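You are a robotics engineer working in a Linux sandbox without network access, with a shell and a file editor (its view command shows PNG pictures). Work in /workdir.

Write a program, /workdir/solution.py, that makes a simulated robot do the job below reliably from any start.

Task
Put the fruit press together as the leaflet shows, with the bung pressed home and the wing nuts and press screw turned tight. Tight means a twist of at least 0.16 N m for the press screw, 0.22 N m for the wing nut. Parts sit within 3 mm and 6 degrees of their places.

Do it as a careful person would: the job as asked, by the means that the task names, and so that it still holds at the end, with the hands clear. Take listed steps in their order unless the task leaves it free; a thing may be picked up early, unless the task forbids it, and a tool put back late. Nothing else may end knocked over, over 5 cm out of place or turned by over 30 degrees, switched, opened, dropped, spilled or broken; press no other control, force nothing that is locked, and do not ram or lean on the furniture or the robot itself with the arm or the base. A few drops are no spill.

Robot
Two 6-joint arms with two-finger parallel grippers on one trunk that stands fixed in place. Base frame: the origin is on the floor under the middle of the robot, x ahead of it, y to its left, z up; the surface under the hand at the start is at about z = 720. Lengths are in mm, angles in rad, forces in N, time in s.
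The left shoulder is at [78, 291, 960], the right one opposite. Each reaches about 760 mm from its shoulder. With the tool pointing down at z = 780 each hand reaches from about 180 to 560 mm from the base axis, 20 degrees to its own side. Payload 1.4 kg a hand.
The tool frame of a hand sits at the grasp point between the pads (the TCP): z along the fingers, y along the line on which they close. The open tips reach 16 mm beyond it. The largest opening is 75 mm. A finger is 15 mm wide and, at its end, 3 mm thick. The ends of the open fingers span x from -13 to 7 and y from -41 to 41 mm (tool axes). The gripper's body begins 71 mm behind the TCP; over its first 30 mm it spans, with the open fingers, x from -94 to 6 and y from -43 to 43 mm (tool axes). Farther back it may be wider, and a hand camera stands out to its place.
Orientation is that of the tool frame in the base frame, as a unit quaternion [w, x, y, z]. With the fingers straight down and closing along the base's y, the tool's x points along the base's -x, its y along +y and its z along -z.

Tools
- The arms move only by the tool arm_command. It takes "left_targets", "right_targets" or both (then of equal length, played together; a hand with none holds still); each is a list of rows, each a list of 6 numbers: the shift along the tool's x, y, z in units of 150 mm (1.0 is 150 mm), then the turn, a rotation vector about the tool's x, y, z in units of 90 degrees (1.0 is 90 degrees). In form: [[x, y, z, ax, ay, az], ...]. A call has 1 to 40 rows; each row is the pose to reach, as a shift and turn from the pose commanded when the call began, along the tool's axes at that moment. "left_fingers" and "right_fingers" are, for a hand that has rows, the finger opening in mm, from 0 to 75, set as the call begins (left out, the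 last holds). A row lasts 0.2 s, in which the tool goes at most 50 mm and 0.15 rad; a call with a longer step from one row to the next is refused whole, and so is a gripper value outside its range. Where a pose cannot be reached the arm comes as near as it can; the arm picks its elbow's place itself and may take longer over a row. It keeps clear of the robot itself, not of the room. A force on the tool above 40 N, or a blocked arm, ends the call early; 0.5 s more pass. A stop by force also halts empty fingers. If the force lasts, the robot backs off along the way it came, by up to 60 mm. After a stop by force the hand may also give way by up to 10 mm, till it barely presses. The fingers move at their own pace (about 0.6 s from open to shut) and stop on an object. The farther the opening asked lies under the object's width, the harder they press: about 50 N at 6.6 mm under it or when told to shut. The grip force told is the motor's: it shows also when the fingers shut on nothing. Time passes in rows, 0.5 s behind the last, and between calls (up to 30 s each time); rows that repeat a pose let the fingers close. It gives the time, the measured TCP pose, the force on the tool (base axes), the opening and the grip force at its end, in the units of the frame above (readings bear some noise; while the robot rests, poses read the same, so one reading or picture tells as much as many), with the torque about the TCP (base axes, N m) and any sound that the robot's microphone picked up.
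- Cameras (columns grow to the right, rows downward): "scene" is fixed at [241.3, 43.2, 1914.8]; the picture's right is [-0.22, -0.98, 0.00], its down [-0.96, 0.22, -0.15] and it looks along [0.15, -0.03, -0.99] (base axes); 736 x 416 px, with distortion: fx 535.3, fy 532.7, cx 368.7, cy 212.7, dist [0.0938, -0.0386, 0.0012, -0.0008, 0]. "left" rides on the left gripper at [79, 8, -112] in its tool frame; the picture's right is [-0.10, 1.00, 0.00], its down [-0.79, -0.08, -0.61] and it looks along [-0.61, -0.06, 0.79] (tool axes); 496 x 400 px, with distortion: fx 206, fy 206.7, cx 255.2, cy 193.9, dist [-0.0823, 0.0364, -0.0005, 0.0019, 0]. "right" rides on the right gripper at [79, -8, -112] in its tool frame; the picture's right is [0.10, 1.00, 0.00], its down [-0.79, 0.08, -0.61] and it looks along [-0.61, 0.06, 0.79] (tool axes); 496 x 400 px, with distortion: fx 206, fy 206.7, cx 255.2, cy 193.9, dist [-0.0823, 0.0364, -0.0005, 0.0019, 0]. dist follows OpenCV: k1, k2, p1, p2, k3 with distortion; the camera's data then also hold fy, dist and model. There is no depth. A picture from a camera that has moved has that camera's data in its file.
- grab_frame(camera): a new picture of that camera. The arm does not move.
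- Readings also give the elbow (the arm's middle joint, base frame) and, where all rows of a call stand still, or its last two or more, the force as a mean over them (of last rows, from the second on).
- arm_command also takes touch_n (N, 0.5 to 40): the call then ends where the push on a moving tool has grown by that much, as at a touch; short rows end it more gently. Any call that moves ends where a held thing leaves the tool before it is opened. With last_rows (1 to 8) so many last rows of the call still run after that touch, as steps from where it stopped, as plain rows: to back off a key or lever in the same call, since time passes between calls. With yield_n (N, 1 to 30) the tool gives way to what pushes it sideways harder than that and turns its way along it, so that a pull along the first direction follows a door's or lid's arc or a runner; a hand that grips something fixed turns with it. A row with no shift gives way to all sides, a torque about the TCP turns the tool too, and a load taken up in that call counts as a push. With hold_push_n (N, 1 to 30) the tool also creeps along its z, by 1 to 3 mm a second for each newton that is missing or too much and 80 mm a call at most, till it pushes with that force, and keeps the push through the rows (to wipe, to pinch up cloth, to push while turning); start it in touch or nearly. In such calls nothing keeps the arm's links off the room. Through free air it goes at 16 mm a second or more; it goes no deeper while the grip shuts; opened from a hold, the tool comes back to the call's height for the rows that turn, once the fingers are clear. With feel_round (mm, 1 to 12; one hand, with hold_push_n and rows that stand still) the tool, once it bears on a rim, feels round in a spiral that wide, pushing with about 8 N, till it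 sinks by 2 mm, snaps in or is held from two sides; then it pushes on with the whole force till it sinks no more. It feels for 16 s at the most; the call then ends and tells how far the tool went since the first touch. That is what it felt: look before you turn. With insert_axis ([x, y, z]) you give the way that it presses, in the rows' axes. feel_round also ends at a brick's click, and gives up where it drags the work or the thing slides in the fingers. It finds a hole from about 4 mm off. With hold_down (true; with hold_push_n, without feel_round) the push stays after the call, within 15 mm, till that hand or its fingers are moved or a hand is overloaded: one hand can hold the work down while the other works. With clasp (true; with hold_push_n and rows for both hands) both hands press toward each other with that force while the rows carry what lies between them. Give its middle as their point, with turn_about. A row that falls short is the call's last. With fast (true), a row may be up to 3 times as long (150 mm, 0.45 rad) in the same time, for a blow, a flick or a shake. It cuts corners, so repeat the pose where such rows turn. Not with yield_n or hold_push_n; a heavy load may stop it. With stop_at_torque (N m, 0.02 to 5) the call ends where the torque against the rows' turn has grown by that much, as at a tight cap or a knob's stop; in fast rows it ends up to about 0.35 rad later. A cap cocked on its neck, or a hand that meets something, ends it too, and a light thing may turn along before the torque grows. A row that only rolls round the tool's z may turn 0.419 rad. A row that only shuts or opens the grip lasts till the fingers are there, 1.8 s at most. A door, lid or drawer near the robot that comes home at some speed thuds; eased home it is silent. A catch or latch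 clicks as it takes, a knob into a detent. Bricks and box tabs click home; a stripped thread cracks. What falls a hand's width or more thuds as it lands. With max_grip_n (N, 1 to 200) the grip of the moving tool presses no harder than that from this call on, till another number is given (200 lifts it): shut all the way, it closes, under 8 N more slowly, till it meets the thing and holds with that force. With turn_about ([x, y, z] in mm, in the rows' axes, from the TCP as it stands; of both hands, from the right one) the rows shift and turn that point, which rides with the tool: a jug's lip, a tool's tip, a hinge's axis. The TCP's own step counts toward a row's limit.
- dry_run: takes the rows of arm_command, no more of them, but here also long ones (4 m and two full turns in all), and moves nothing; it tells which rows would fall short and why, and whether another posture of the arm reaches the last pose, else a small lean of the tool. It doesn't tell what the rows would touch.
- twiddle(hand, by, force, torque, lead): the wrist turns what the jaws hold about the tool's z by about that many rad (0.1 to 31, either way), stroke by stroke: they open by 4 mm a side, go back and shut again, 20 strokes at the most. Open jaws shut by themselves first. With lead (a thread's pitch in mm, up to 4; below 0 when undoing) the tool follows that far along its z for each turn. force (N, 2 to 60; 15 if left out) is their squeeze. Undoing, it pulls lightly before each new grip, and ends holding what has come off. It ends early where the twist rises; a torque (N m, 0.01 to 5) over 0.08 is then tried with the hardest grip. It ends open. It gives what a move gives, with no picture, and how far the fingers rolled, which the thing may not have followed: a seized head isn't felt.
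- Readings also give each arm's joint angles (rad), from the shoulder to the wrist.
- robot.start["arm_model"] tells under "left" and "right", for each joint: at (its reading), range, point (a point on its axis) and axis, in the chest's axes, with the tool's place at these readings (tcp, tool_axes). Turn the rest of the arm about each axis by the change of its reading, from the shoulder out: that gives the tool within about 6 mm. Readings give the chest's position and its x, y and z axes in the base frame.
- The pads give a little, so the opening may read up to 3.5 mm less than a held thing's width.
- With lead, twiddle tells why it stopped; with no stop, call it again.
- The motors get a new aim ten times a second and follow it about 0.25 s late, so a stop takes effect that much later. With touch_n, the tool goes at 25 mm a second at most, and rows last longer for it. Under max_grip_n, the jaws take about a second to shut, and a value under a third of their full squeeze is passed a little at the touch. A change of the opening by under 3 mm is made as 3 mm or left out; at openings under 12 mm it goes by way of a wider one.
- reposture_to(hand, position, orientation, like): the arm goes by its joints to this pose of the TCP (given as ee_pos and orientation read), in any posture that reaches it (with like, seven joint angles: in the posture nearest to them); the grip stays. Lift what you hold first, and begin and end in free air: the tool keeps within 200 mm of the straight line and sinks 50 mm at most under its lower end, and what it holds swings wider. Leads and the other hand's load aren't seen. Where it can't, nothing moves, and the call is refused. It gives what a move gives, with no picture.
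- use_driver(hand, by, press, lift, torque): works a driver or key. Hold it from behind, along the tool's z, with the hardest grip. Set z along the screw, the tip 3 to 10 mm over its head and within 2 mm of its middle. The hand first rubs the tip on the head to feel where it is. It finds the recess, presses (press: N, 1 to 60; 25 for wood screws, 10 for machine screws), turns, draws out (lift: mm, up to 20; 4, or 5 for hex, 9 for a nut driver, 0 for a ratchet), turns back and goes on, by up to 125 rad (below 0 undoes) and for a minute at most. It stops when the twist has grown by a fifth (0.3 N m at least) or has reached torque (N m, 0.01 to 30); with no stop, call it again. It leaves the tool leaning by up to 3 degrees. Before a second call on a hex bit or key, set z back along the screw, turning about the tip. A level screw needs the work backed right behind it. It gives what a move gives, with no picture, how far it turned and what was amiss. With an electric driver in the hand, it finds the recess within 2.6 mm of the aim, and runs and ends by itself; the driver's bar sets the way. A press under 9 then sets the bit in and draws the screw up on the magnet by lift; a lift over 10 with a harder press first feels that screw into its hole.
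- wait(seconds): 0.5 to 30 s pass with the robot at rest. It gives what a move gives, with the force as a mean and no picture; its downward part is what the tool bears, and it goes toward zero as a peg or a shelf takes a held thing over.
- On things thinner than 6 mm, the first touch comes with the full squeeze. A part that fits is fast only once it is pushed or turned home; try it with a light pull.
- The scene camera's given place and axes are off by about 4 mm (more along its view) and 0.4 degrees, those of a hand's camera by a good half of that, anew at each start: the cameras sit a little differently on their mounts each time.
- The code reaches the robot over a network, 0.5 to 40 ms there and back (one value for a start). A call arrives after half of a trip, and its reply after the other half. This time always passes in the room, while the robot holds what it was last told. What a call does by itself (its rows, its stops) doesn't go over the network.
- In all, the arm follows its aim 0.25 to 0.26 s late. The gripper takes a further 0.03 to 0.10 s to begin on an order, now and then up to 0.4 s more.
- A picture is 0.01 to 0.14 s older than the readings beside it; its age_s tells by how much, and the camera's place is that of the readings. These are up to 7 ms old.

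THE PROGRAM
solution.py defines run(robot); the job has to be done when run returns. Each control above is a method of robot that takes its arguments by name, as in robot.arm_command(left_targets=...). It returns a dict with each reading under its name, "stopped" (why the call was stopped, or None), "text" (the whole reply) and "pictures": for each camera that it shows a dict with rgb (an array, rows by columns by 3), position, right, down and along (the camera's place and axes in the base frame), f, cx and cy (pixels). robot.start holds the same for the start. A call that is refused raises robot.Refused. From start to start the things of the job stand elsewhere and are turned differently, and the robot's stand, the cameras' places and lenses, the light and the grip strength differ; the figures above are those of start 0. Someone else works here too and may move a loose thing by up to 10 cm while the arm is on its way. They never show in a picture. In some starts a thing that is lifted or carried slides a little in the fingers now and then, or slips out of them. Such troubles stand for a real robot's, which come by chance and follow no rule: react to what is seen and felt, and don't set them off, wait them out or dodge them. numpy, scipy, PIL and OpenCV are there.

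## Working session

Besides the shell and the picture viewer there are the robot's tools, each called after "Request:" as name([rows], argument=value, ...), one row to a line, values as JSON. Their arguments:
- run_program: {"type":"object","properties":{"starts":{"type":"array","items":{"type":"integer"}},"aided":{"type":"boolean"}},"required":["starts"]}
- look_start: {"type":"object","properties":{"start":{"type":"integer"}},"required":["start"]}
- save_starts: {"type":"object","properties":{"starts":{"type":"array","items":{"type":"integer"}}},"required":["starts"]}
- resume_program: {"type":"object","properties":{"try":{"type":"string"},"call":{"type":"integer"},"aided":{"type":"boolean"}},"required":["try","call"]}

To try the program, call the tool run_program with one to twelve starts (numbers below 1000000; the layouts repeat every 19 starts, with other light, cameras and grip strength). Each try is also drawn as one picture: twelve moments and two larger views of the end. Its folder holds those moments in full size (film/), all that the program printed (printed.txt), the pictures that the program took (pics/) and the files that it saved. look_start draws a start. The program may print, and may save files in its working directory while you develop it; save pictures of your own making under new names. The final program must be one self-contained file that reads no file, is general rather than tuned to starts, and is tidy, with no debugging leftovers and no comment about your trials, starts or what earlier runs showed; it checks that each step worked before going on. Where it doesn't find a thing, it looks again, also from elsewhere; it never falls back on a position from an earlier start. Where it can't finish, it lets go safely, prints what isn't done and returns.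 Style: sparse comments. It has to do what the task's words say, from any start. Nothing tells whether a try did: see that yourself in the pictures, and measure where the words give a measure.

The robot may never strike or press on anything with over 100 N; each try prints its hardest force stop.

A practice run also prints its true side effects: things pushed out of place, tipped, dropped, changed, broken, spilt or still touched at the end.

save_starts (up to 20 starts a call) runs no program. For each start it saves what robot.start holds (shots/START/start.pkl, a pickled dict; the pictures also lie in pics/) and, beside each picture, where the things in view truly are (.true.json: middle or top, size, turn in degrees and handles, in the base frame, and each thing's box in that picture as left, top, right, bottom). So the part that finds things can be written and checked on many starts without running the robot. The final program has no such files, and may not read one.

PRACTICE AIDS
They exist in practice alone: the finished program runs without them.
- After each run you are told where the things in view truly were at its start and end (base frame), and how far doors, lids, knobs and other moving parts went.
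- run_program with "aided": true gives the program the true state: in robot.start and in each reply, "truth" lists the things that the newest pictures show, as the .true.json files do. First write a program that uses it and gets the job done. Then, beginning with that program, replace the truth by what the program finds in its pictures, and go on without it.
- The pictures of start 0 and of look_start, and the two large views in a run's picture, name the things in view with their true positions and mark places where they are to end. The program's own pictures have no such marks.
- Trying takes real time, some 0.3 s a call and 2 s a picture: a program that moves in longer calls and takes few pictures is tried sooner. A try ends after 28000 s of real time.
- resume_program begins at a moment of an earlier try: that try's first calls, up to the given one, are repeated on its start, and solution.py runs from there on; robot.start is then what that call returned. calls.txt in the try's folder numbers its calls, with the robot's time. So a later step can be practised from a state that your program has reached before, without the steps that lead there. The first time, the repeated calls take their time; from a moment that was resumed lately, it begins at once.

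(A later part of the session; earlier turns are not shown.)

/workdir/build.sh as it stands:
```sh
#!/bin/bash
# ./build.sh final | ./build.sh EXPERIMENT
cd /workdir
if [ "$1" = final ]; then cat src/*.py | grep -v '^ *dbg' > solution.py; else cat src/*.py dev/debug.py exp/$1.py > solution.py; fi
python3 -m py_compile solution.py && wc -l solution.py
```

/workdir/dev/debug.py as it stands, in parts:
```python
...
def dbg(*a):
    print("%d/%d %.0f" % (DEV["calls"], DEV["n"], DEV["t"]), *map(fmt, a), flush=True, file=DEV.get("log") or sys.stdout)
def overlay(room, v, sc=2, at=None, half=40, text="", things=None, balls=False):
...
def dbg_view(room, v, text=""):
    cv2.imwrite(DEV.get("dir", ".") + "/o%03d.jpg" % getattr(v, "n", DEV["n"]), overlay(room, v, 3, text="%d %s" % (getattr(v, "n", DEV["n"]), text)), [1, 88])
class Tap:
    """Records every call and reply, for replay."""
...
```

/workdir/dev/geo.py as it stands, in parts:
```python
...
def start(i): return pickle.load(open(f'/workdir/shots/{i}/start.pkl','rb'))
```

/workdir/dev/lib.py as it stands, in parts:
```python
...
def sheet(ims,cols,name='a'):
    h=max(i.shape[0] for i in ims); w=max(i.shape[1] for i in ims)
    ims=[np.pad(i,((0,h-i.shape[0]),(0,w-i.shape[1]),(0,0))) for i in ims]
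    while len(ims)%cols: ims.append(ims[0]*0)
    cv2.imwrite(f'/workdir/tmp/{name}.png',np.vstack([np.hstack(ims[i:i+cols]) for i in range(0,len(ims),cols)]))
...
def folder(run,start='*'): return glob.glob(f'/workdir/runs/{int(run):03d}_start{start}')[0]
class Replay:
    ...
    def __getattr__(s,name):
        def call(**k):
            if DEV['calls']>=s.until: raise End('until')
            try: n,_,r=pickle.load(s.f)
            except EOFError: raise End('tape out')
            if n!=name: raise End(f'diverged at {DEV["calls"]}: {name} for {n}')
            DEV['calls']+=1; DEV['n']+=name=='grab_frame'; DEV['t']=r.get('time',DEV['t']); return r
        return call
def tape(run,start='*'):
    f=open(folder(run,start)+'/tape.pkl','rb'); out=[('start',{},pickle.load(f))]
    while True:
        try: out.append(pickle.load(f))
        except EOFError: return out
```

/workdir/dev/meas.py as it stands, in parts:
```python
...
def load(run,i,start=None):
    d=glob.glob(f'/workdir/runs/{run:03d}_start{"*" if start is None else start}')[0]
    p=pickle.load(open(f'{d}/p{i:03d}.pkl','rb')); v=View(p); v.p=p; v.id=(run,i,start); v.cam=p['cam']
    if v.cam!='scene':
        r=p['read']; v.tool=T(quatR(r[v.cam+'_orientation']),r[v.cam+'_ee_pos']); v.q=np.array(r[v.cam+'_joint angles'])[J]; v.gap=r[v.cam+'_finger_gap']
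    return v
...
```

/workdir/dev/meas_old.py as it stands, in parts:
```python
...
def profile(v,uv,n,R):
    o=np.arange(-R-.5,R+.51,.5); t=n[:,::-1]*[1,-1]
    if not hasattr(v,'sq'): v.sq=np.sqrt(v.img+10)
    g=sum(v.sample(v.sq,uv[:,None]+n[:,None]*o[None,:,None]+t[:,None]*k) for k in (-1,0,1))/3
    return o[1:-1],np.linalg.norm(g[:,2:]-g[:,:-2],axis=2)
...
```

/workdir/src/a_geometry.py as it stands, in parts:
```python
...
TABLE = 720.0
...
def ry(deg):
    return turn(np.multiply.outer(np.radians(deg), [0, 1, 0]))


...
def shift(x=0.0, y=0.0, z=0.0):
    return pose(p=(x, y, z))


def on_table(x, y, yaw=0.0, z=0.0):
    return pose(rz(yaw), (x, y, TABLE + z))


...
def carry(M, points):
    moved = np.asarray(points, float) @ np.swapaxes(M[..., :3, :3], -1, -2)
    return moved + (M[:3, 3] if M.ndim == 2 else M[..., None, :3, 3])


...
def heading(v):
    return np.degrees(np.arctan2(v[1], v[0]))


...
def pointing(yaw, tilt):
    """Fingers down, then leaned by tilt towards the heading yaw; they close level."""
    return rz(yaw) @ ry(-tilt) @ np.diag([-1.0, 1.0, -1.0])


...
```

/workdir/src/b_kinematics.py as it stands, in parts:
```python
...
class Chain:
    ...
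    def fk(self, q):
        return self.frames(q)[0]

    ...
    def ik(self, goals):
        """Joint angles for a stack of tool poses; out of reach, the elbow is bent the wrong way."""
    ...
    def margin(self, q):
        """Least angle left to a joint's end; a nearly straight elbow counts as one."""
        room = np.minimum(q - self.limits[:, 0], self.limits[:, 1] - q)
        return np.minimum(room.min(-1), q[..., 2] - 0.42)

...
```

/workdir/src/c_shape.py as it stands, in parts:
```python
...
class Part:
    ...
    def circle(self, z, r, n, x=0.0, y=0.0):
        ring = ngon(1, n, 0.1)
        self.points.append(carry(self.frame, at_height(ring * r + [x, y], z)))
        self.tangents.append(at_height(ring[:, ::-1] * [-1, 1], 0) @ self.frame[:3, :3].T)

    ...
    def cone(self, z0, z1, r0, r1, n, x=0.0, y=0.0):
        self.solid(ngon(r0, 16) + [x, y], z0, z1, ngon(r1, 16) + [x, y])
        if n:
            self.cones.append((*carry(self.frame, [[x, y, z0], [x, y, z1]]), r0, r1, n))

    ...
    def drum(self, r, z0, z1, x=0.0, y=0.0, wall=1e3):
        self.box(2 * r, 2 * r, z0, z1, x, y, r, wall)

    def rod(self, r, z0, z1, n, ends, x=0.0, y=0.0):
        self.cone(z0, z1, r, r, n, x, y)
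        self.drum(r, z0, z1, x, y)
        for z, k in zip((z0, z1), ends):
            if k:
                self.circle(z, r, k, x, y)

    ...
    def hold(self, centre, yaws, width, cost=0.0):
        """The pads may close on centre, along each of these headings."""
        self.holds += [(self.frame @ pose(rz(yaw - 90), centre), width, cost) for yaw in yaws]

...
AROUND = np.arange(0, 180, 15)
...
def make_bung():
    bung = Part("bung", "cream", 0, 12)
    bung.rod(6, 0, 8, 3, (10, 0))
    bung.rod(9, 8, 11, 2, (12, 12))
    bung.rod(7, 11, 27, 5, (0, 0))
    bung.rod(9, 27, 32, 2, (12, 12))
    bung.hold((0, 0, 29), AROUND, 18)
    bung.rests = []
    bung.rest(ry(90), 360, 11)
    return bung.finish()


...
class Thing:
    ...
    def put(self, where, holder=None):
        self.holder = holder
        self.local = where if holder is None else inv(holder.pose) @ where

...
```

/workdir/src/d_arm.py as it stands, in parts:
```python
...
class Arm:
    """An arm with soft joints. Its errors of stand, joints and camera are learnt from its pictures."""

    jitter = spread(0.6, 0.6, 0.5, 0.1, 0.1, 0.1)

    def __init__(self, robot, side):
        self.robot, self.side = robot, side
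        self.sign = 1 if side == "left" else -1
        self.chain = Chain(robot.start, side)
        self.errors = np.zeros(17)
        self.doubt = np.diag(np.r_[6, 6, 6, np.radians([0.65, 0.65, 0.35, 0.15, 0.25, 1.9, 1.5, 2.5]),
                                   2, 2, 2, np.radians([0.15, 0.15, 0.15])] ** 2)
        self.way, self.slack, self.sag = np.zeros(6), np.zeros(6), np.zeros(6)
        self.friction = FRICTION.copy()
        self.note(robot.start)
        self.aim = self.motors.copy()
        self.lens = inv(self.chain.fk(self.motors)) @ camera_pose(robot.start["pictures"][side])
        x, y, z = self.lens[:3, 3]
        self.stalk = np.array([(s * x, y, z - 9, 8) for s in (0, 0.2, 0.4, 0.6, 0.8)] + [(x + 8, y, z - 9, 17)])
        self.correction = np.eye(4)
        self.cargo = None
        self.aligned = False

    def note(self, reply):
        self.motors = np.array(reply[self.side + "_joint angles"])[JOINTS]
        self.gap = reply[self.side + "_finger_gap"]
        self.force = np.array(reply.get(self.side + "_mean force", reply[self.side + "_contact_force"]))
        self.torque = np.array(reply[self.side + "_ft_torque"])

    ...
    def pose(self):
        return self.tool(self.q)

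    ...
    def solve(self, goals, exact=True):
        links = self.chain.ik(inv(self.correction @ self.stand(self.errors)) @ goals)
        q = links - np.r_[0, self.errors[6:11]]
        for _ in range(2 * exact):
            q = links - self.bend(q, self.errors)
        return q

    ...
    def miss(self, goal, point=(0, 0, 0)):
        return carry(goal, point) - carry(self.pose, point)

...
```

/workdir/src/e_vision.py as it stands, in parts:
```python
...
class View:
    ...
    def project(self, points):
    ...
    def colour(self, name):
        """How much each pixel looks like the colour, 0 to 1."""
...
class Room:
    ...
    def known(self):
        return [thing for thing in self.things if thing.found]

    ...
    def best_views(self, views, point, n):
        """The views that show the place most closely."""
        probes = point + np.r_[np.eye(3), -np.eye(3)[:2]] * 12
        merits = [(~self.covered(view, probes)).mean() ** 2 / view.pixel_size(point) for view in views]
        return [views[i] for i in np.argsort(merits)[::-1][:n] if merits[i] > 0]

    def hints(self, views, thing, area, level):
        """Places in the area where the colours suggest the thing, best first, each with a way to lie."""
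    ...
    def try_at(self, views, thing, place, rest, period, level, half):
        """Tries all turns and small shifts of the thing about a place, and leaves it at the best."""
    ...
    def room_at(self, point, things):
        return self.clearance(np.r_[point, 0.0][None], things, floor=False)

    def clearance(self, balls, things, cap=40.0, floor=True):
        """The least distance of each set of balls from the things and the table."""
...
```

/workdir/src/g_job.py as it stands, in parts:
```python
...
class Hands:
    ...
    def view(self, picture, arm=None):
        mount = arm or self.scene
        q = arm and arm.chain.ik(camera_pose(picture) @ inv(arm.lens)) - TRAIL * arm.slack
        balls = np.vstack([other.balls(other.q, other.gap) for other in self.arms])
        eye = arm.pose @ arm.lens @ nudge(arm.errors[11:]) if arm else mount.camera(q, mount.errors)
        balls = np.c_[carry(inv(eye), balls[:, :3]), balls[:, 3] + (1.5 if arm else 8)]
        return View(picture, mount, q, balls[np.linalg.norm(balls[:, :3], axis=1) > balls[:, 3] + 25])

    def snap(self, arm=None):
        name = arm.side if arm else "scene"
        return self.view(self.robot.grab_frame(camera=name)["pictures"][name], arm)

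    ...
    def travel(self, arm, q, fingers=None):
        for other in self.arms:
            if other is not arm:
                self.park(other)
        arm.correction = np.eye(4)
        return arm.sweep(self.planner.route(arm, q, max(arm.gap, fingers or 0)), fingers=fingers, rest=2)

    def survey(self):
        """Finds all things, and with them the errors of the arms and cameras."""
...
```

```bash
cd /workdir; sed -i 's/self.errors = np.zeros(17)/self.errors = np.radians(-0.6) * np.eye(17)[4]/' src/d_arm.py
cat > exp/bung.py <<'E'
def run(robot):
    h=Hands(Tap(robot)); h.survey(); room=h.room
    pl,rest,per=[x for x in room.hints(h.views,h.bung,(260,630,-420,150),TABLE) if room.room_at(np.r_[x[0],725],room.known())>0][0]
    near=room.best_views(h.views,np.r_[pl,735],3); room.try_at(near,h.bung,pl,rest,per,TABLE,8); dbg(h.bung)
    a=h.right; V=[]
    for yaw,t,d in ((0,0,25),(60,10,10),(-60,10,10),(20,35,8),(100,0,10),(-100,0,10),(0,-20,10)):
        T=pose(pointing(yaw+heading(h.bung.middle-a.chain.shoulder),t),h.bung.middle+[0,0,d+26]); q=a.solve(T)
        if a.chain.margin(q)<.1 or h.planner.clearance(a,q,75)<8: continue
        h.travel(a,q); v=h.snap(a); V.append(v); dbg_view(room,v)
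    pickle.dump((h.bung.pose,[(v.pose,v.n if hasattr(v,'n') else 0) for v in V]),open('b.pkl','wb'))
    T=pose(pointing(10,20),[420,-200,980]); h.travel(a,a.solve(T)); dbg('miss',a.miss(T),np.degrees(a.sag))
    for k in range(3):
        C=a.chain.fk(a.aim) @ shift(0,0,0)
        if k==1: C=a.chain.fk(a.motors)
        if k==2: C=shift(5,5,5)@C
        x,y,z,w=Rotation.from_matrix(C[:3,:3]).as_quat()
        r=h.robot.reposture_to(hand='right',position=C[:3,3].tolist(),orientation=[w,x,y,z]); a.note(r); a.aim=a.chain.ik(C)
        dbg(r['text'][:300]); dbg('aim-motors',np.degrees(a.aim-a.motors))
        for P in ([420,-120,1000],[380,-260,960],[420,-200,980]):
            T=pose(pointing(10,20),P); h.travel(a,a.solve(T)); dbg('miss',a.miss(T),np.degrees(a.sag))
E
./build.sh bung
```

```text
1410 solution.py
```

Request:
run_program(starts=[2])

```text
start 2: the program crashed; ended at 40 s after 25 calls; force stops 0; side effects: none; picture: runs/012_start2/film.png
truly, at the start (base frame, mm): strainer disc middle [354.0, 331.0, 730.0], turned -166.0 degrees; basket cage middle [514.0, 386.0, 756.0], turned -174.0 degrees; stave middle [496.0, -132.0, 773.0], turned 0.0 degrees; stave middle [496.0, -174.0, 773.0], turned 0.0 degrees; stave middle [496.0, -216.0, 773.0], turned 0.0 degrees; stave middle [496.0, -258.0, 773.0], turned 0.0 degrees; stave middle [540.0, -132.0, 773.0], turned 0.0 degrees; stave middle [540.0, -174.0, 773.0], turned 0.0 degrees; stave middle [540.0, -216.0, 773.0], turned 0.0 degrees; stave middle [540.0, -258.0, 773.0], turned 0.0 degrees; stave middle [584.0, -132.0, 773.0], turned 0.0 degrees; stave middle [584.0, -174.0, 773.0], turned 0.0 degrees; stave middle [584.0, -216.0, 773.0], turned 0.0 degrees; stave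 middle [584.0, -258.0, 773.0], turned 0.0 degrees; press ram middle [403.0, 135.0, 764.0], turned 87.0 degrees; cross beam middle [283.0, 48.0, 733.0], turned -88.0 degrees
truly, at the end (base frame, mm): strainer disc middle [354.0, 331.0, 730.0], turned -166.0 degrees; basket cage middle [514.0, 386.0, 756.0], turned -174.0 degrees; stave middle [496.0, -132.0, 773.0], turned 0.0 degrees; stave middle [496.0, -174.0, 773.0], turned 0.0 degrees; stave middle [496.0, -216.0, 773.0], turned 0.0 degrees; stave middle [496.0, -258.0, 773.0], turned 0.0 degrees; stave middle [540.0, -132.0, 773.0], turned 0.0 degrees; stave middle [540.0, -174.0, 773.0], turned 0.0 degrees; stave middle [540.0, -216.0, 773.0], turned 0.0 degrees; stave middle [540.0, -258.0, 773.0], turned 0.0 degrees; stave middle [584.0, -132.0, 773.0], turned 0.0 degrees; stave middle [584.0, -174.0, 773.0], turned 0.0 degrees; stave middle [584.0, -216.0, 773.0], turned 0.0 degrees; stave middle [584.0, -258.0, 773.0], turned 0.0 degrees; press ram middle [403.0, 135.0, 764.0], turned 87.0 degrees; cross beam middle [283.0, 48.0, 733.0], turned -88.0 degrees
Traceback (most recent call last):
  File "solution.py", line 1393, in run
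    pl,rest,per=[x for x in room.hints(h.views,h.bung,(260,630,-420,150),TABLE) if room.room_at(np.r_[x[0],725],room.known())>0][0]
                ~~~~~~~~~~~~~~~~~~~~~~~~~~~~~~~~~~~~~~~~~~~~~~~~~~~~~~~~~~~~~~~~~~~~~~~~~~~~~~~~~~~~~~~~~~~~~~~~~~~~~~~~~~~~~~~~^^^
IndexError: list index out of range
```

```bash
cd /workdir; tail -12 runs/012_start2/log.txt | cut -c1-600
```

```text
25/11 40   try wing nut [423.25 -82.52] 0.25 237 0.5113191
25/11 40   try wing nut [ 434.57 -354.66] 0.29 235 0.14407504
25/11 40   try wing nut [ 608.48 -213.78] 0.65 36 0.15835494
25/11 40   try wing nut [ 605.69 -221.72] 0.50 14 0.007087441
25/11 40   try bung [ 303.05 -312.03] 0.48 195 0.59976786
25/11 40   try bung [647.36 381.2 ] 0.31 196 0.63041735
25/11 40   try bung [664.38 475.93] 0.31 178 0.7083285
25/11 40   try bung [677.2  176.51] 0.26 194 0.59191614
25/11 40   try bung [726.94  67.42] 0.24 170 0.56646854
25/11 40 SURVEY base[487.5 60.1 720.2 yaw 0.1 slant 0.0] rack[532.7 -195.4 720.1 yaw -0.0 slant 0.0] basket cage[506.6 386.4 719.7 yaw 5.7 slant 0.0] cross beam[275.2 47.9 720.4 yaw 91.9 slant 0.0] press ram[395.3 134.6 719.8 yaw 0.2 slant 0.0] strainer disc[346.6 330.9 720.1 yaw -0.8 slant 0.0] block[382.4 -270.7 719.8 yaw -0.1 slant 0.0] bung[303.0 -312.0 729.1 yaw -67.1 slant 90.0] wing nut[439.6 -373.5 728.7 yaw -120.9 slant 90.0] wing nut[418.7 -87.5 728.9 yaw 112.3 slant 90.0] press screw[382.4 -270.7 723.8 yaw 89.9 slant 0.0]
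  left [ 2.32  5.32 -1.13  0.19 -0.7   0.4   0.15  0.08  2.43 -2.13  2.31  0.32 -1.04 -0.73 -0.1  -0.11 -0.1 ]
  right [ 6.27  2.05 -2.63 -0.28 -1.15 -0.01  0.23  0.16  2.9  -1.15 -6.14 -3.99 -0.09  1.61  0.1   0.19  0.18]
```

```bash
cd /workdir; sed -i 's/h.survey(); room=h.room/h.survey(); room=h.room; h.bung.local=None/' exp/bung.py; ./build.sh bung
```

```text
1410 solution.py
```

Request:
run_program(starts=[8])

```text
start 8: the program ran to its end; ended at 74 s after 38 calls; force stops 0; side effects: none; picture: runs/013_start8/film.png
truly, at the start (base frame, mm): strainer disc middle [352.0, 483.0, 730.0], turned 44.0 degrees; basket cage middle [506.0, 410.0, 756.0], turned -90.0 degrees; stave middle [496.0, -82.0, 773.0], turned 0.0 degrees; stave middle [496.0, -124.0, 773.0], turned 0.0 degrees; stave middle [496.0, -166.0, 773.0], turned 0.0 degrees; stave middle [496.0, -208.0, 773.0], turned 0.0 degrees; stave middle [540.0, -82.0, 773.0], turned 0.0 degrees; stave middle [540.0, -124.0, 773.0], turned 0.0 degrees; stave middle [540.0, -166.0, 773.0], turned 0.0 degrees; stave middle [540.0, -208.0, 773.0], turned 0.0 degrees; stave middle [584.0, -82.0, 773.0], turned 0.0 degrees; stave middle [584.0, -124.0, 773.0], turned 0.0 degrees; stave middle [584.0, -166.0, 773.0], turned 0.0 degrees; stave middle [584.0, -208.0, 773.0], turned 0.0 degrees; press ram middle [350.0, 304.0, 764.0], turned 17.0 degrees; cross beam middle [337.0, 115.0, 733.0], turned -87.0 degrees
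truly, at the end (base frame, mm): strainer disc middle [352.0, 483.0, 730.0], turned 44.0 degrees; basket cage middle [506.0, 410.0, 756.0], turned -90.0 degrees; stave middle [496.0, -82.0, 773.0], turned 0.0 degrees; stave middle [496.0, -124.0, 773.0], turned 0.0 degrees; stave middle [496.0, -166.0, 773.0], turned 0.0 degrees; stave middle [496.0, -208.0, 773.0], turned 0.0 degrees; stave middle [540.0, -82.0, 773.0], turned 0.0 degrees; stave middle [540.0, -124.0, 773.0], turned 0.0 degrees; stave middle [540.0, -166.0, 773.0], turned 0.0 degrees; stave middle [540.0, -208.0, 773.0], turned 0.0 degrees; stave middle [584.0, -82.0, 773.0], turned 0.0 degrees; stave middle [584.0, -124.0, 773.0], turned 0.0 degrees; stave middle [584.0, -166.0, 773.0], turned 0.0 degrees; stave middle [584.0, -208.0, 773.0], turned 0.0 degrees; press ram middle [350.0, 304.0, 764.0], turned 17.0 degrees; cross beam middle [337.0, 115.0, 733.0], turned -87.0 degrees
```

```bash
cd /workdir; grep -v "try\|align" runs/013_start8/log.txt | tail -22| cut -c1-400; cd dev; cat > b1.py <<'E'
from lib import *
t=tape(13); h=Hands(Replay(13)); h.survey()
M,V=pickle.load(open(folder(13)+'/b.pkl','rb')); h.bung.put(M)
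pics=[r['pictures']['right'] for n,k,r in t if n=='grab_frame'][11:]
ims=[]; views=[]
for p,(P,_) in zip(pics,V):
    v=h.view(p,h.right); v.pose=P; views.append(v)
    ims.append(overlay(h.room,v,6,at=h.bung.middle,half=32,things=[]))
    ims.append(overlay(h.room,v,6,at=h.bung.middle,half=32,things=[h.bung]))
sheet(ims[::2]+ims[1::2],len(pics))
E
python3 b1.py >/dev/null
```

```text
left_ft_torque: [0.03, 0.01, 0.02]
left_finger_gap: 75.0
left_gripper_force: 0.0
left_joint angles: [-0.852, 0.084, 0.0, 1.609, 1.382, 1.515, -0.672]
left_elbow: [87.8, 
31/11 62 aim-motors [ 0.01  0.03 -0.09  0.11 -0.    0.01]
32/11 64 miss [ 1.29 -0.58  1.25] [-0.12 -0.09 -0.15 -0.18 -0.1  -0.11]
33/11 66 miss [-0.67  0.64 -0.71] [-0.06 -0.06 -0.15 -0.12 -0.07 -0.1 ]
34/11 68 miss [-0.71  0.16  0.36] [-0.01 -0.15 -0.05 -0.17  0.01 -0.  ]
35/11 69 time: 68.8
left_ee_pos: [226.7, 518.1, 1009.5]
left_orientation: [0.043, -0.089, 0.995, 0.003]
left_contact_force: [0.5, 1.6, 0.2]
left_ft_torque: [0.01, 0.0, -0.02]
left_finger_gap: 75.0
left_gripper_force: 0.1
left_joint angles: [-0.852, 0.084, 0.0, 1.609, 1.382, 1.515, -0.672]
left_elbow: [87.8, 
35/11 69 aim-motors [ 0.38  1.03 -1.14  1.1   0.67  0.73]
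36/11 70 miss [ 0.69  0.37 -1.22] [-0.03  0.02 -0.21 -0.06 -0.02  0.05]
37/11 73 miss [-0.32 -0.73  0.77] [-0.09 -0.07 -0.17 -0.06 -0.1  -0.02]
38/11 74 miss [ 0.15 -0.3   0.49] [-0.04 -0.12 -0.13 -0.1   0.04  0.  ]Traceback (most recent call last):
  File "/workdir/dev/b1.py", line 4, in <module>
    pics=[r['pictures']['right'] for n,k,r in t if n=='grab_frame'][11:]
          ~~~~~~~~~~~~~^^^^^^^^^
KeyError: 'right'
```

View /workdir/tmp/a.png

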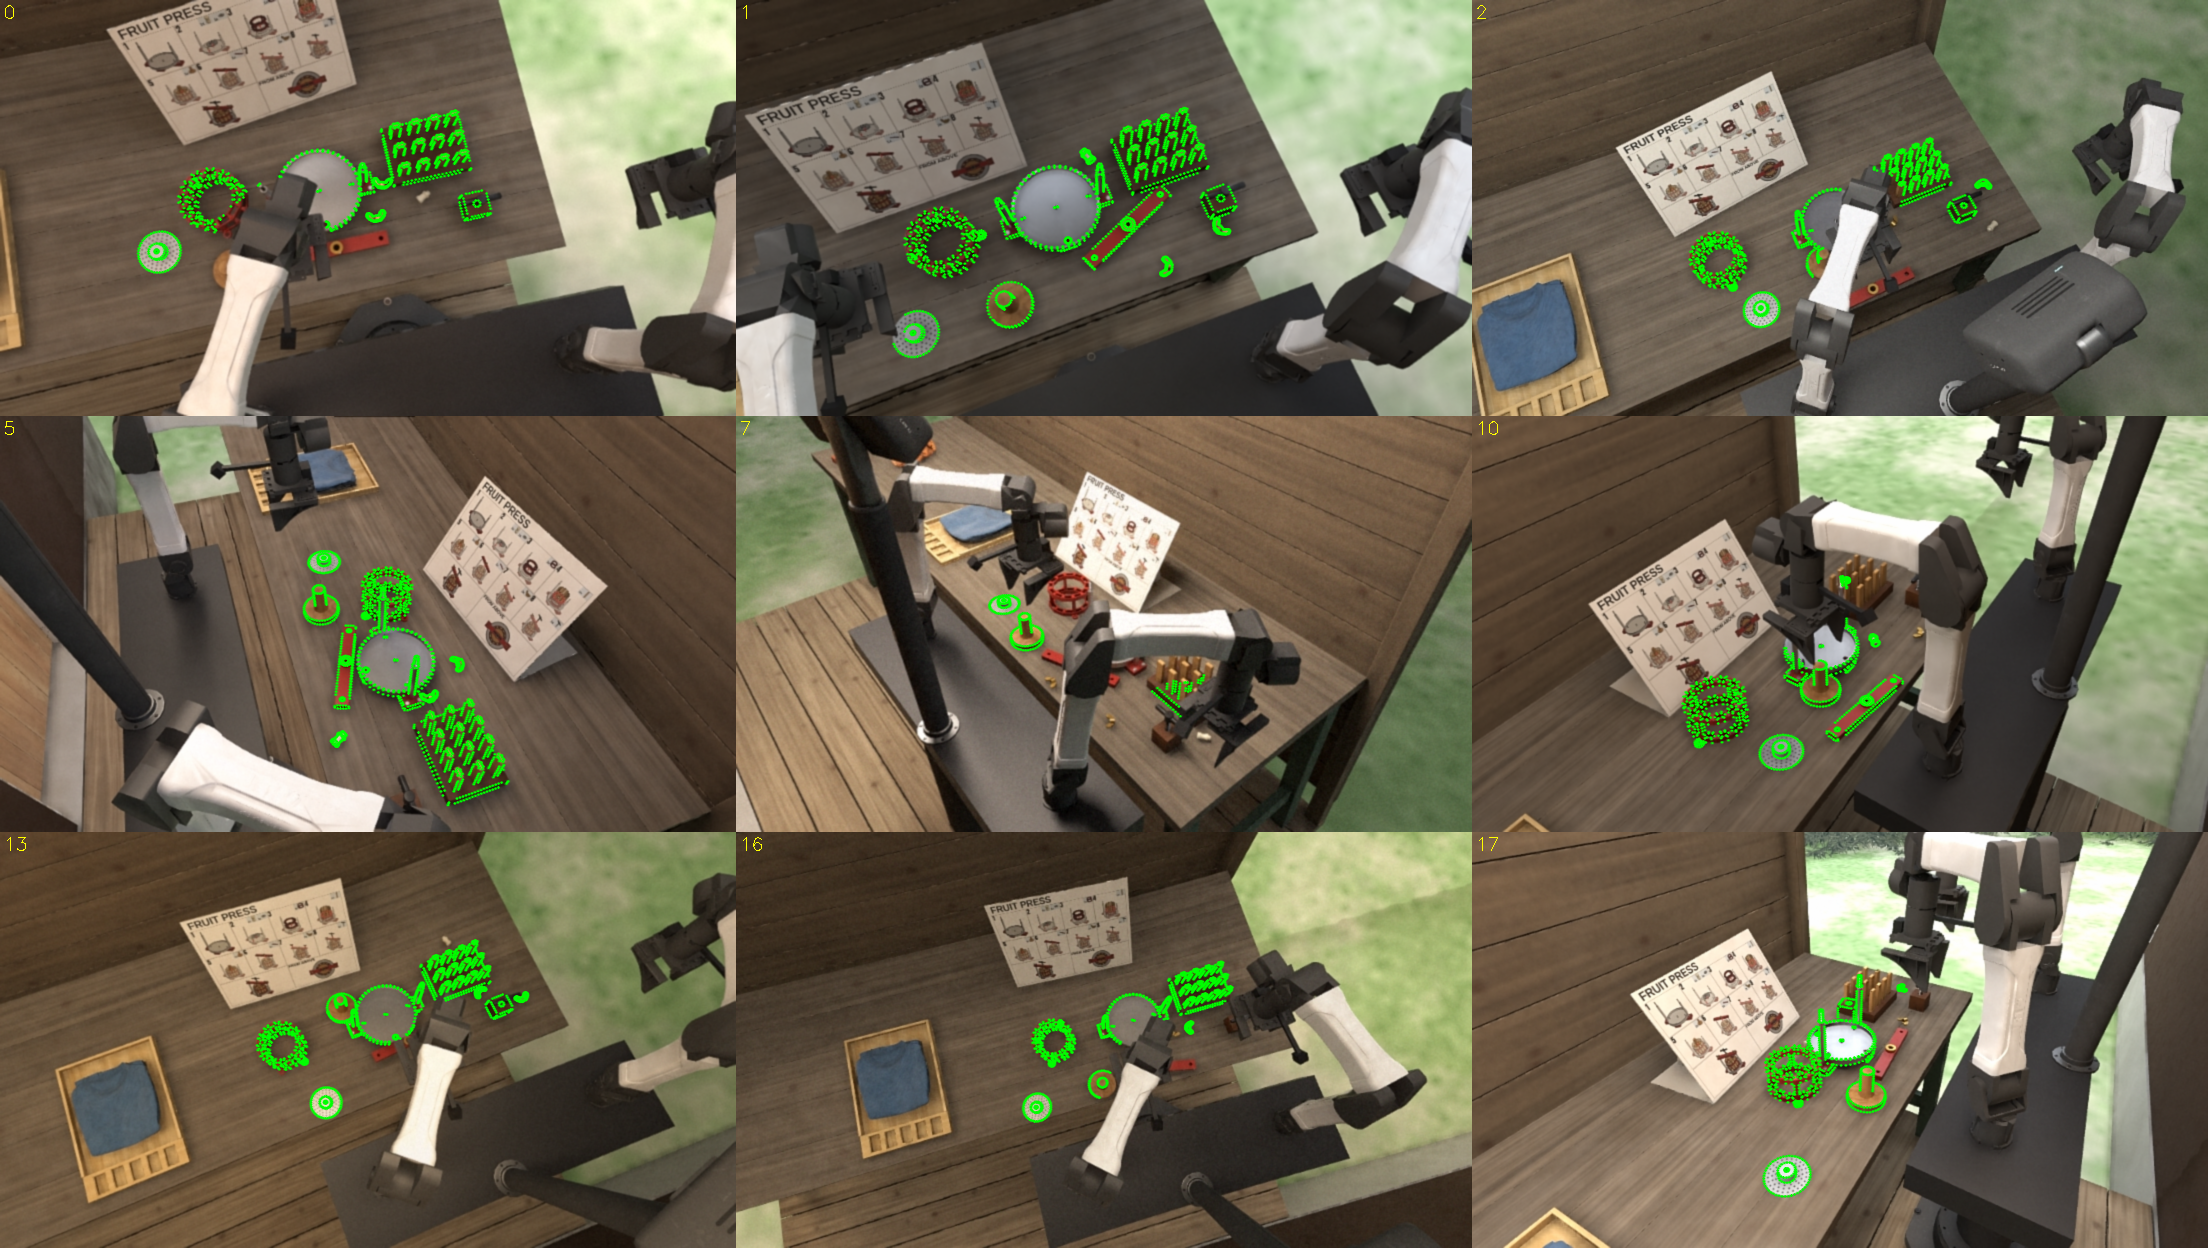

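```bash
cd /workdir; grep -v "try\|align" runs/013_start8/log.txt | grep "miss\|aim-\|bung" | cut -c1-150| head -8; cd dev; sed -i "s/pics=.*/pics=[r['pictures'].get('right') for n,k,r in t if n=='grab_frame'][11:]/" b1.py; python3 b1.py >/dev/null
```

```text
25/11 39 SURVEY base[487.8 109.6 720.3 yaw 0.0 slant 0.0] rack[532.9 -145.8 720.3 yaw -0.0 slant 0.0] basket cage[499.3 410.3 720.0 yaw 89.8 slant 0.0
25/11 39 bung[403.9 50.8 729.0 yaw -67.5 slant 90.0]
26/11 55 miss [-1.69 -0.61  0.92] [ 0.07 -0.05  0.02 -0.14 -0.04  0.17]
27/11 56 aim-motors [ 0.3   0.85 -0.8  -0.73  0.26  0.64]
28/11 58 miss [ 0.62 -1.98  0.32] [-0.   -0.14  0.14 -0.22 -0.03 -0.02]
29/11 60 miss [-0.12 -0.67  0.55] [-0.03 -0.22  0.2  -0.27 -0.01 -0.  ]
30/11 62 miss [2.06 0.18 1.  ] [-0.06 -0.14  0.02 -0.25 -0.06 -0.02]
31/11 62 aim-motors [ 0.01  0.03 -0.09  0.11 -0.    0.01]Traceback (most recent call last):
  File "/workdir/dev/b1.py", line 10, in <module>
    sheet(ims[::2]+ims[1::2],len(pics))
    ~~~~~^^^^^^^^^^^^^^^^^^^^^^^^^^^^^^
  File "/workdir/dev/lib.py", line 6, in sheet
    h=max(i.shape[0] for i in ims); w=max(i.shape[1] for i in ims)
ValueError: max() iterable argument is empty
```

View /workdir/tmp/a.png

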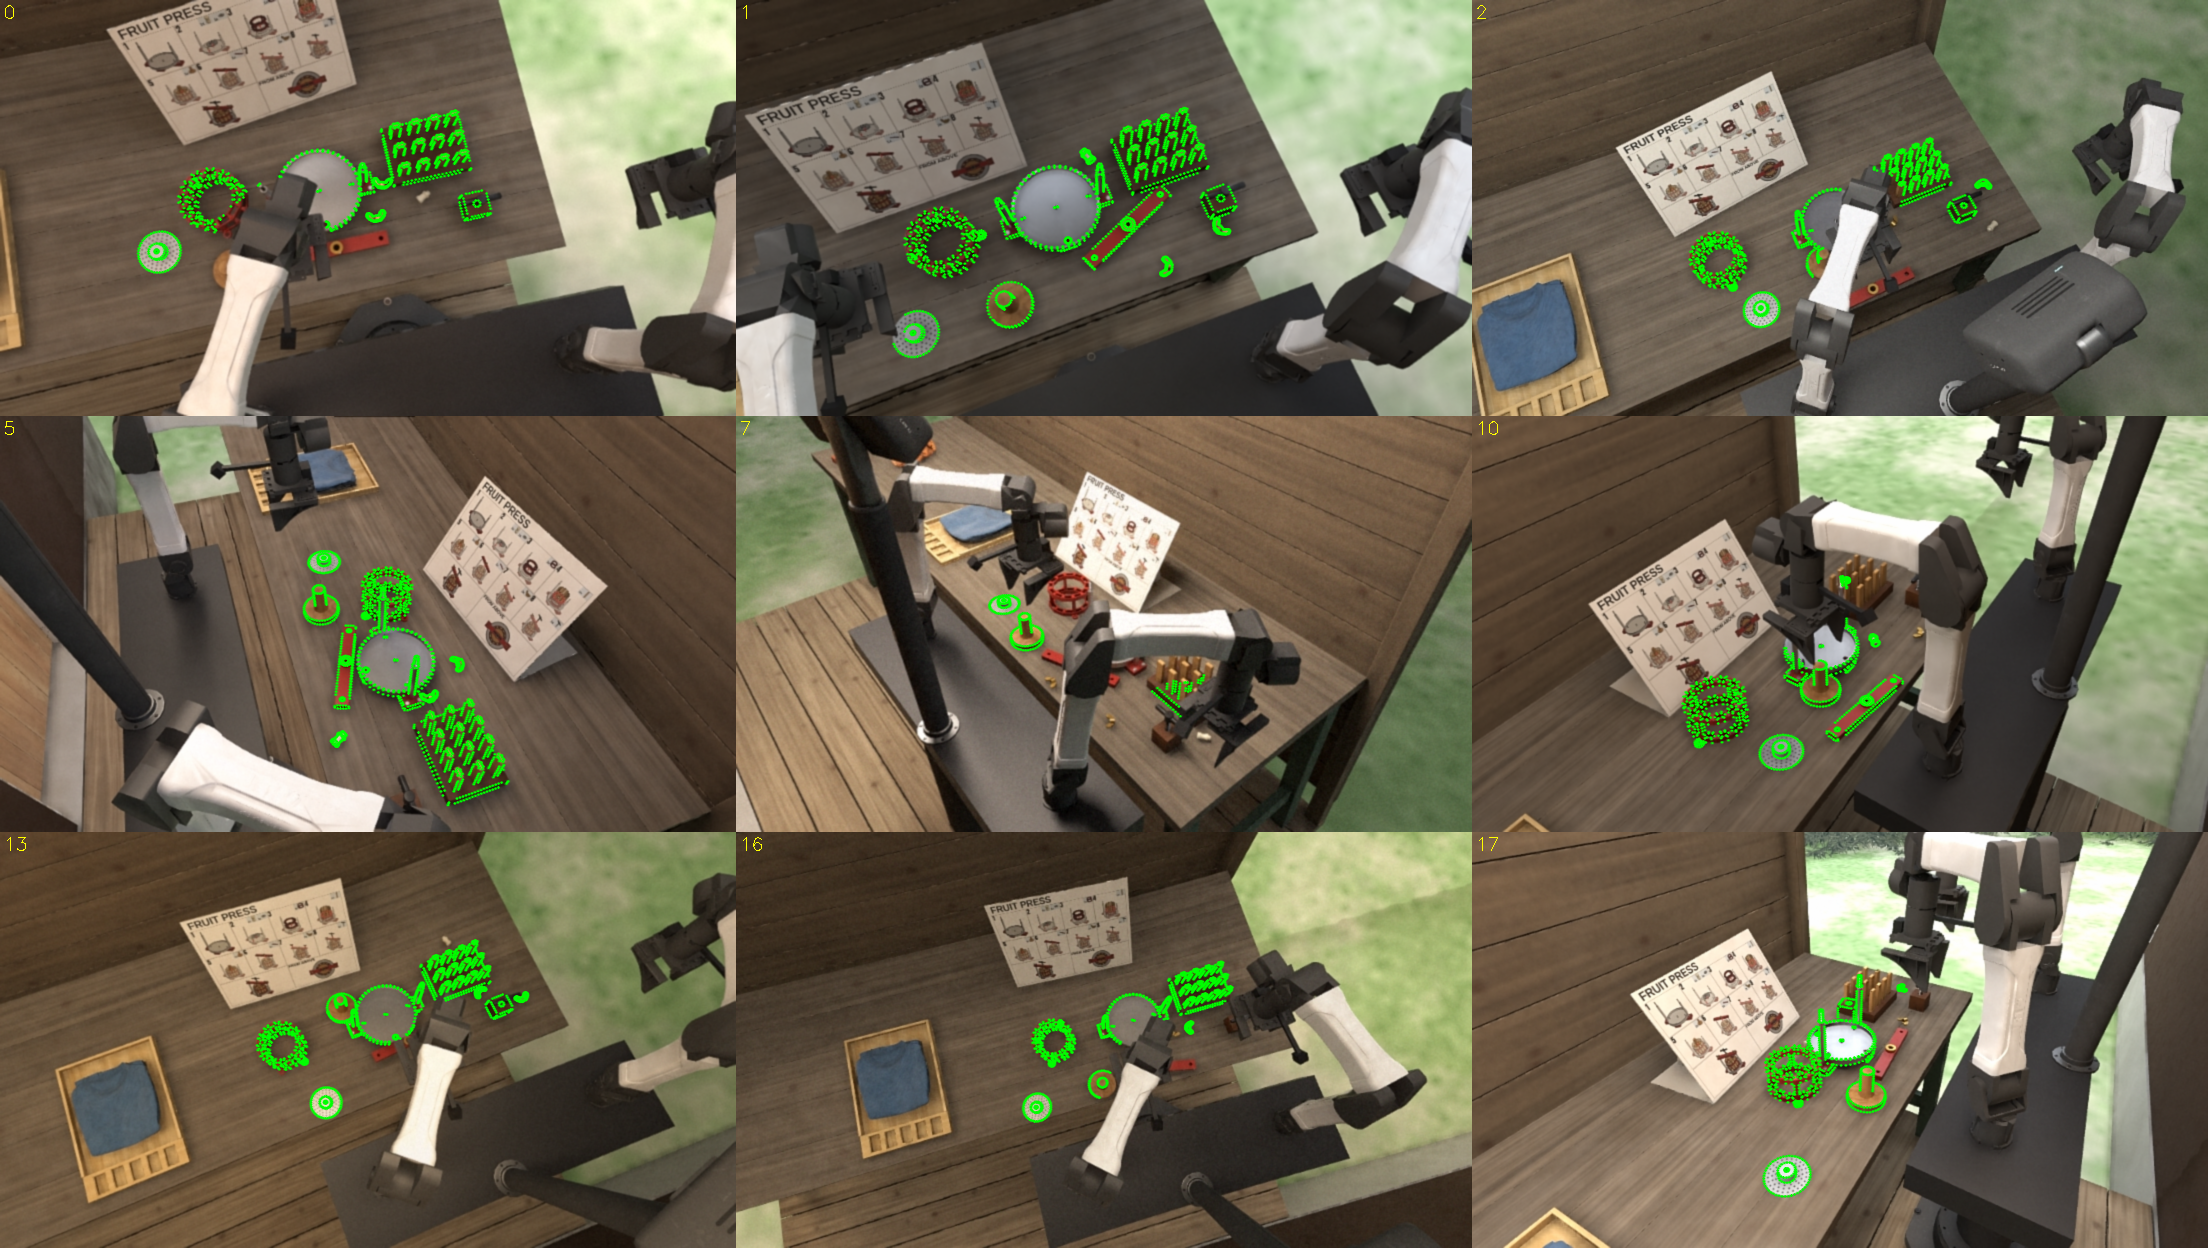

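```bash
cd /workdir; rm tmp/a.png; python3 - <<'E'
s=open('exp/bung.py').read()
s=s[:s.index("    T=pose(pointing(10,20),[420")]
open('exp/bung.py','w').write(s)
E
./build.sh bung
```

```text
1400 solution.py
```

Request:
run_program(starts=[2])

```text
start 2: the program ran to its end; ended at 62 s after 29 calls; force stops 0; side effects: none; picture: runs/014_start2/film.png
truly, at the start (base frame, mm): strainer disc middle [354.0, 331.0, 730.0], turned -166.0 degrees; basket cage middle [514.0, 386.0, 756.0], turned -174.0 degrees; stave middle [496.0, -132.0, 773.0], turned 0.0 degrees; stave middle [496.0, -174.0, 773.0], turned 0.0 degrees; stave middle [496.0, -216.0, 773.0], turned 0.0 degrees; stave middle [496.0, -258.0, 773.0], turned 0.0 degrees; stave middle [540.0, -132.0, 773.0], turned 0.0 degrees; stave middle [540.0, -174.0, 773.0], turned 0.0 degrees; stave middle [540.0, -216.0, 773.0], turned 0.0 degrees; stave middle [540.0, -258.0, 773.0], turned 0.0 degrees; stave middle [584.0, -132.0, 773.0], turned 0.0 degrees; stave middle [584.0, -174.0, 773.0], turned 0.0 degrees; stave middle [584.0, -216.0, 773.0], turned 0.0 degrees; stave middle [584.0, -258.0, 773.0], turned 0.0 degrees; press ram middle [403.0, 135.0, 764.0], turned 87.0 degrees; cross beam middle [283.0, 48.0, 733.0], turned -88.0 degrees
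truly, at the end (base frame, mm): strainer disc middle [354.0, 331.0, 730.0], turned -166.0 degrees; basket cage middle [514.0, 386.0, 756.0], turned -174.0 degrees; stave middle [496.0, -132.0, 773.0], turned 0.0 degrees; stave middle [496.0, -174.0, 773.0], turned 0.0 degrees; stave middle [496.0, -216.0, 773.0], turned 0.0 degrees; stave middle [496.0, -258.0, 773.0], turned 0.0 degrees; stave middle [540.0, -132.0, 773.0], turned 0.0 degrees; stave middle [540.0, -174.0, 773.0], turned 0.0 degrees; stave middle [540.0, -216.0, 773.0], turned 0.0 degrees; stave middle [540.0, -258.0, 773.0], turned 0.0 degrees; stave middle [584.0, -132.0, 773.0], turned 0.0 degrees; stave middle [584.0, -174.0, 773.0], turned 0.0 degrees; stave middle [584.0, -216.0, 773.0], turned 0.0 degrees; stave middle [584.0, -258.0, 773.0], turned 0.0 degrees; press ram middle [403.0, 135.0, 764.0], turned 87.0 degrees; cross beam middle [283.0, 48.0, 733.0], turned -88.0 degrees
```

```bash
cd /workdir/dev; sed -i 's/(13)/(14)/g' b1.py; python3 b1.py | tail -1 | cut -c1-50; ls -la ../tmp/a.png
```

```text
  right [ 5.87  2.13 -2.07 -0.34 -1.02 -0.08  0.14
-rw-r--r-- 1 agent agent 336359 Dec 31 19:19 ../tmp/a.png
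```

View /workdir/tmp/a.png

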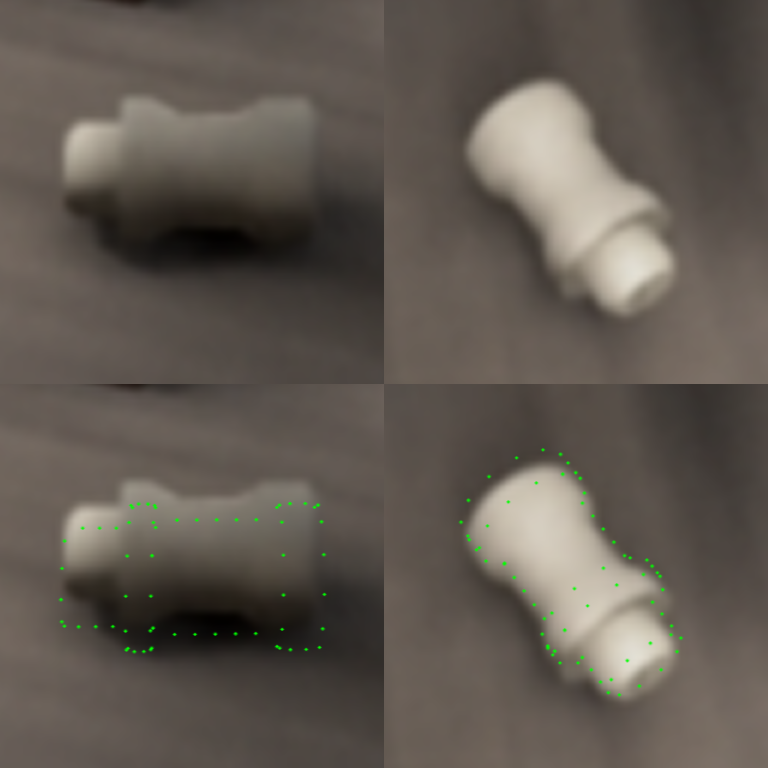

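```bash
cd /workdir; python3 - <<'E'
p='src/c_shape.py'; s=open(p).read()
a=s.index("    bung.rod(6, 0, 8"); b=s.index("    bung.rests = []")
s=s[:a]+'''    profile = ((0, 4.8), (1.5, 6.1), (7.2, 6.1), (7.3, 9), (11, 9), (14.7, 7.2), (21.6, 7.2), (25.4, 9), (31.6, 9))
    for ((z0, r0), (z1, r1)), n in zip(zip(profile, profile[1:]), (0, 3, 0, 2, 2, 3, 2, 3)):
        bung.cone(z0, z1, r0, r1, n)
    for z, r, n in ((0, 4.8, 10), (7.2, 9, 14), (31.6, 8.6, 14)):
        bung.circle(z, r, n)
    bung.drum(6.1, 0, 7.2)
    bung.drum(9, 7.2, 31.6)
    bung.hold((0, 0, 27.5), AROUND, 18)
'''+s[b:]
open(p,'w').write(s)
E
cd dev; cat > l1.py <<'E'
from lib import *
from scipy.optimize import least_squares
for st in range(19):
    S=pickle.load(open(f'/workdir/shots/{st}/start.pkl','rb'))
    class R: start=S
    h=Hands(R); v=h.view(S['pictures']['scene'])
    m=(cv2.GaussianBlur(v.colour('cream'),(0,0),1)>.15).astype(np.uint8); m=cv2.morphologyEx(m,cv2.MORPH_OPEN,np.ones((3,3)))
    g=v.project(np.array([720,200,780.]))
    cs=[c for c in cv2.findContours(m,cv2.RETR_EXTERNAL,cv2.CHAIN_APPROX_NONE)[0] if cv2.pointPolygonTest(cv2.convexHull(c),tuple(g),True)>-30]
    if not cs: print(st,'none'); continue
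    c=cv2.convexHull(max(cs,key=cv2.contourArea)); c=cv2.approxPolyDP(c,6,True)[:,0].astype(float)
    if len(c)!=4 or c.min()<3: print(st,len(c)); continue
    def P(x): return carry(on_table(x[0],x[1],x[2])@pose(ry(x[3])),[[0,-x[4]/2,0],[0,x[4]/2,0],[0,x[4]/2,x[5]],[0,-x[4]/2,x[5]]])
    x0=[680,200,0,30,300,210]; u=v.project(P(x0))
    c=min((np.roll(c[::s],k,0) for k in range(4) for s in(1,-1)),key=lambda c:((c-u)**2).sum())
    r=least_squares(lambda x:(v.project(P(x))-c).ravel(),x0); print(st,r.x.round(0),np.abs(r.fun).max().round(1))
E
python3 l1.py
```

```text
0 5
1 [618. 203.   1.  30. 421. 299.] 1.0
2 [663. 271.   8.  31. 421. 299.] 0.6
3 6
4 5
5 [719.  85.   9.  29. 416. 303.] 0.3
6 [711. 209. -11.  30. 420. 298.] 0.5
7 6
8 4
9 [718. 102.   8.  28. 417. 304.] 0.8
10 5
11 4
12 [699. 156.   4.  29. 416. 302.] 0.9
13 [702. 331.  -4.  31. 428. 298.] 0.1
14 [689. 101. -10.  32. 421. 296.] 0.3
15 [677. 215.  -2.  28. 415. 303.] 0.4
16 [722. 164.  -4.  29. 411. 297.] 0.8
17 5
18 [664. 151.  -3.  31. 421. 295.] 0.4
```

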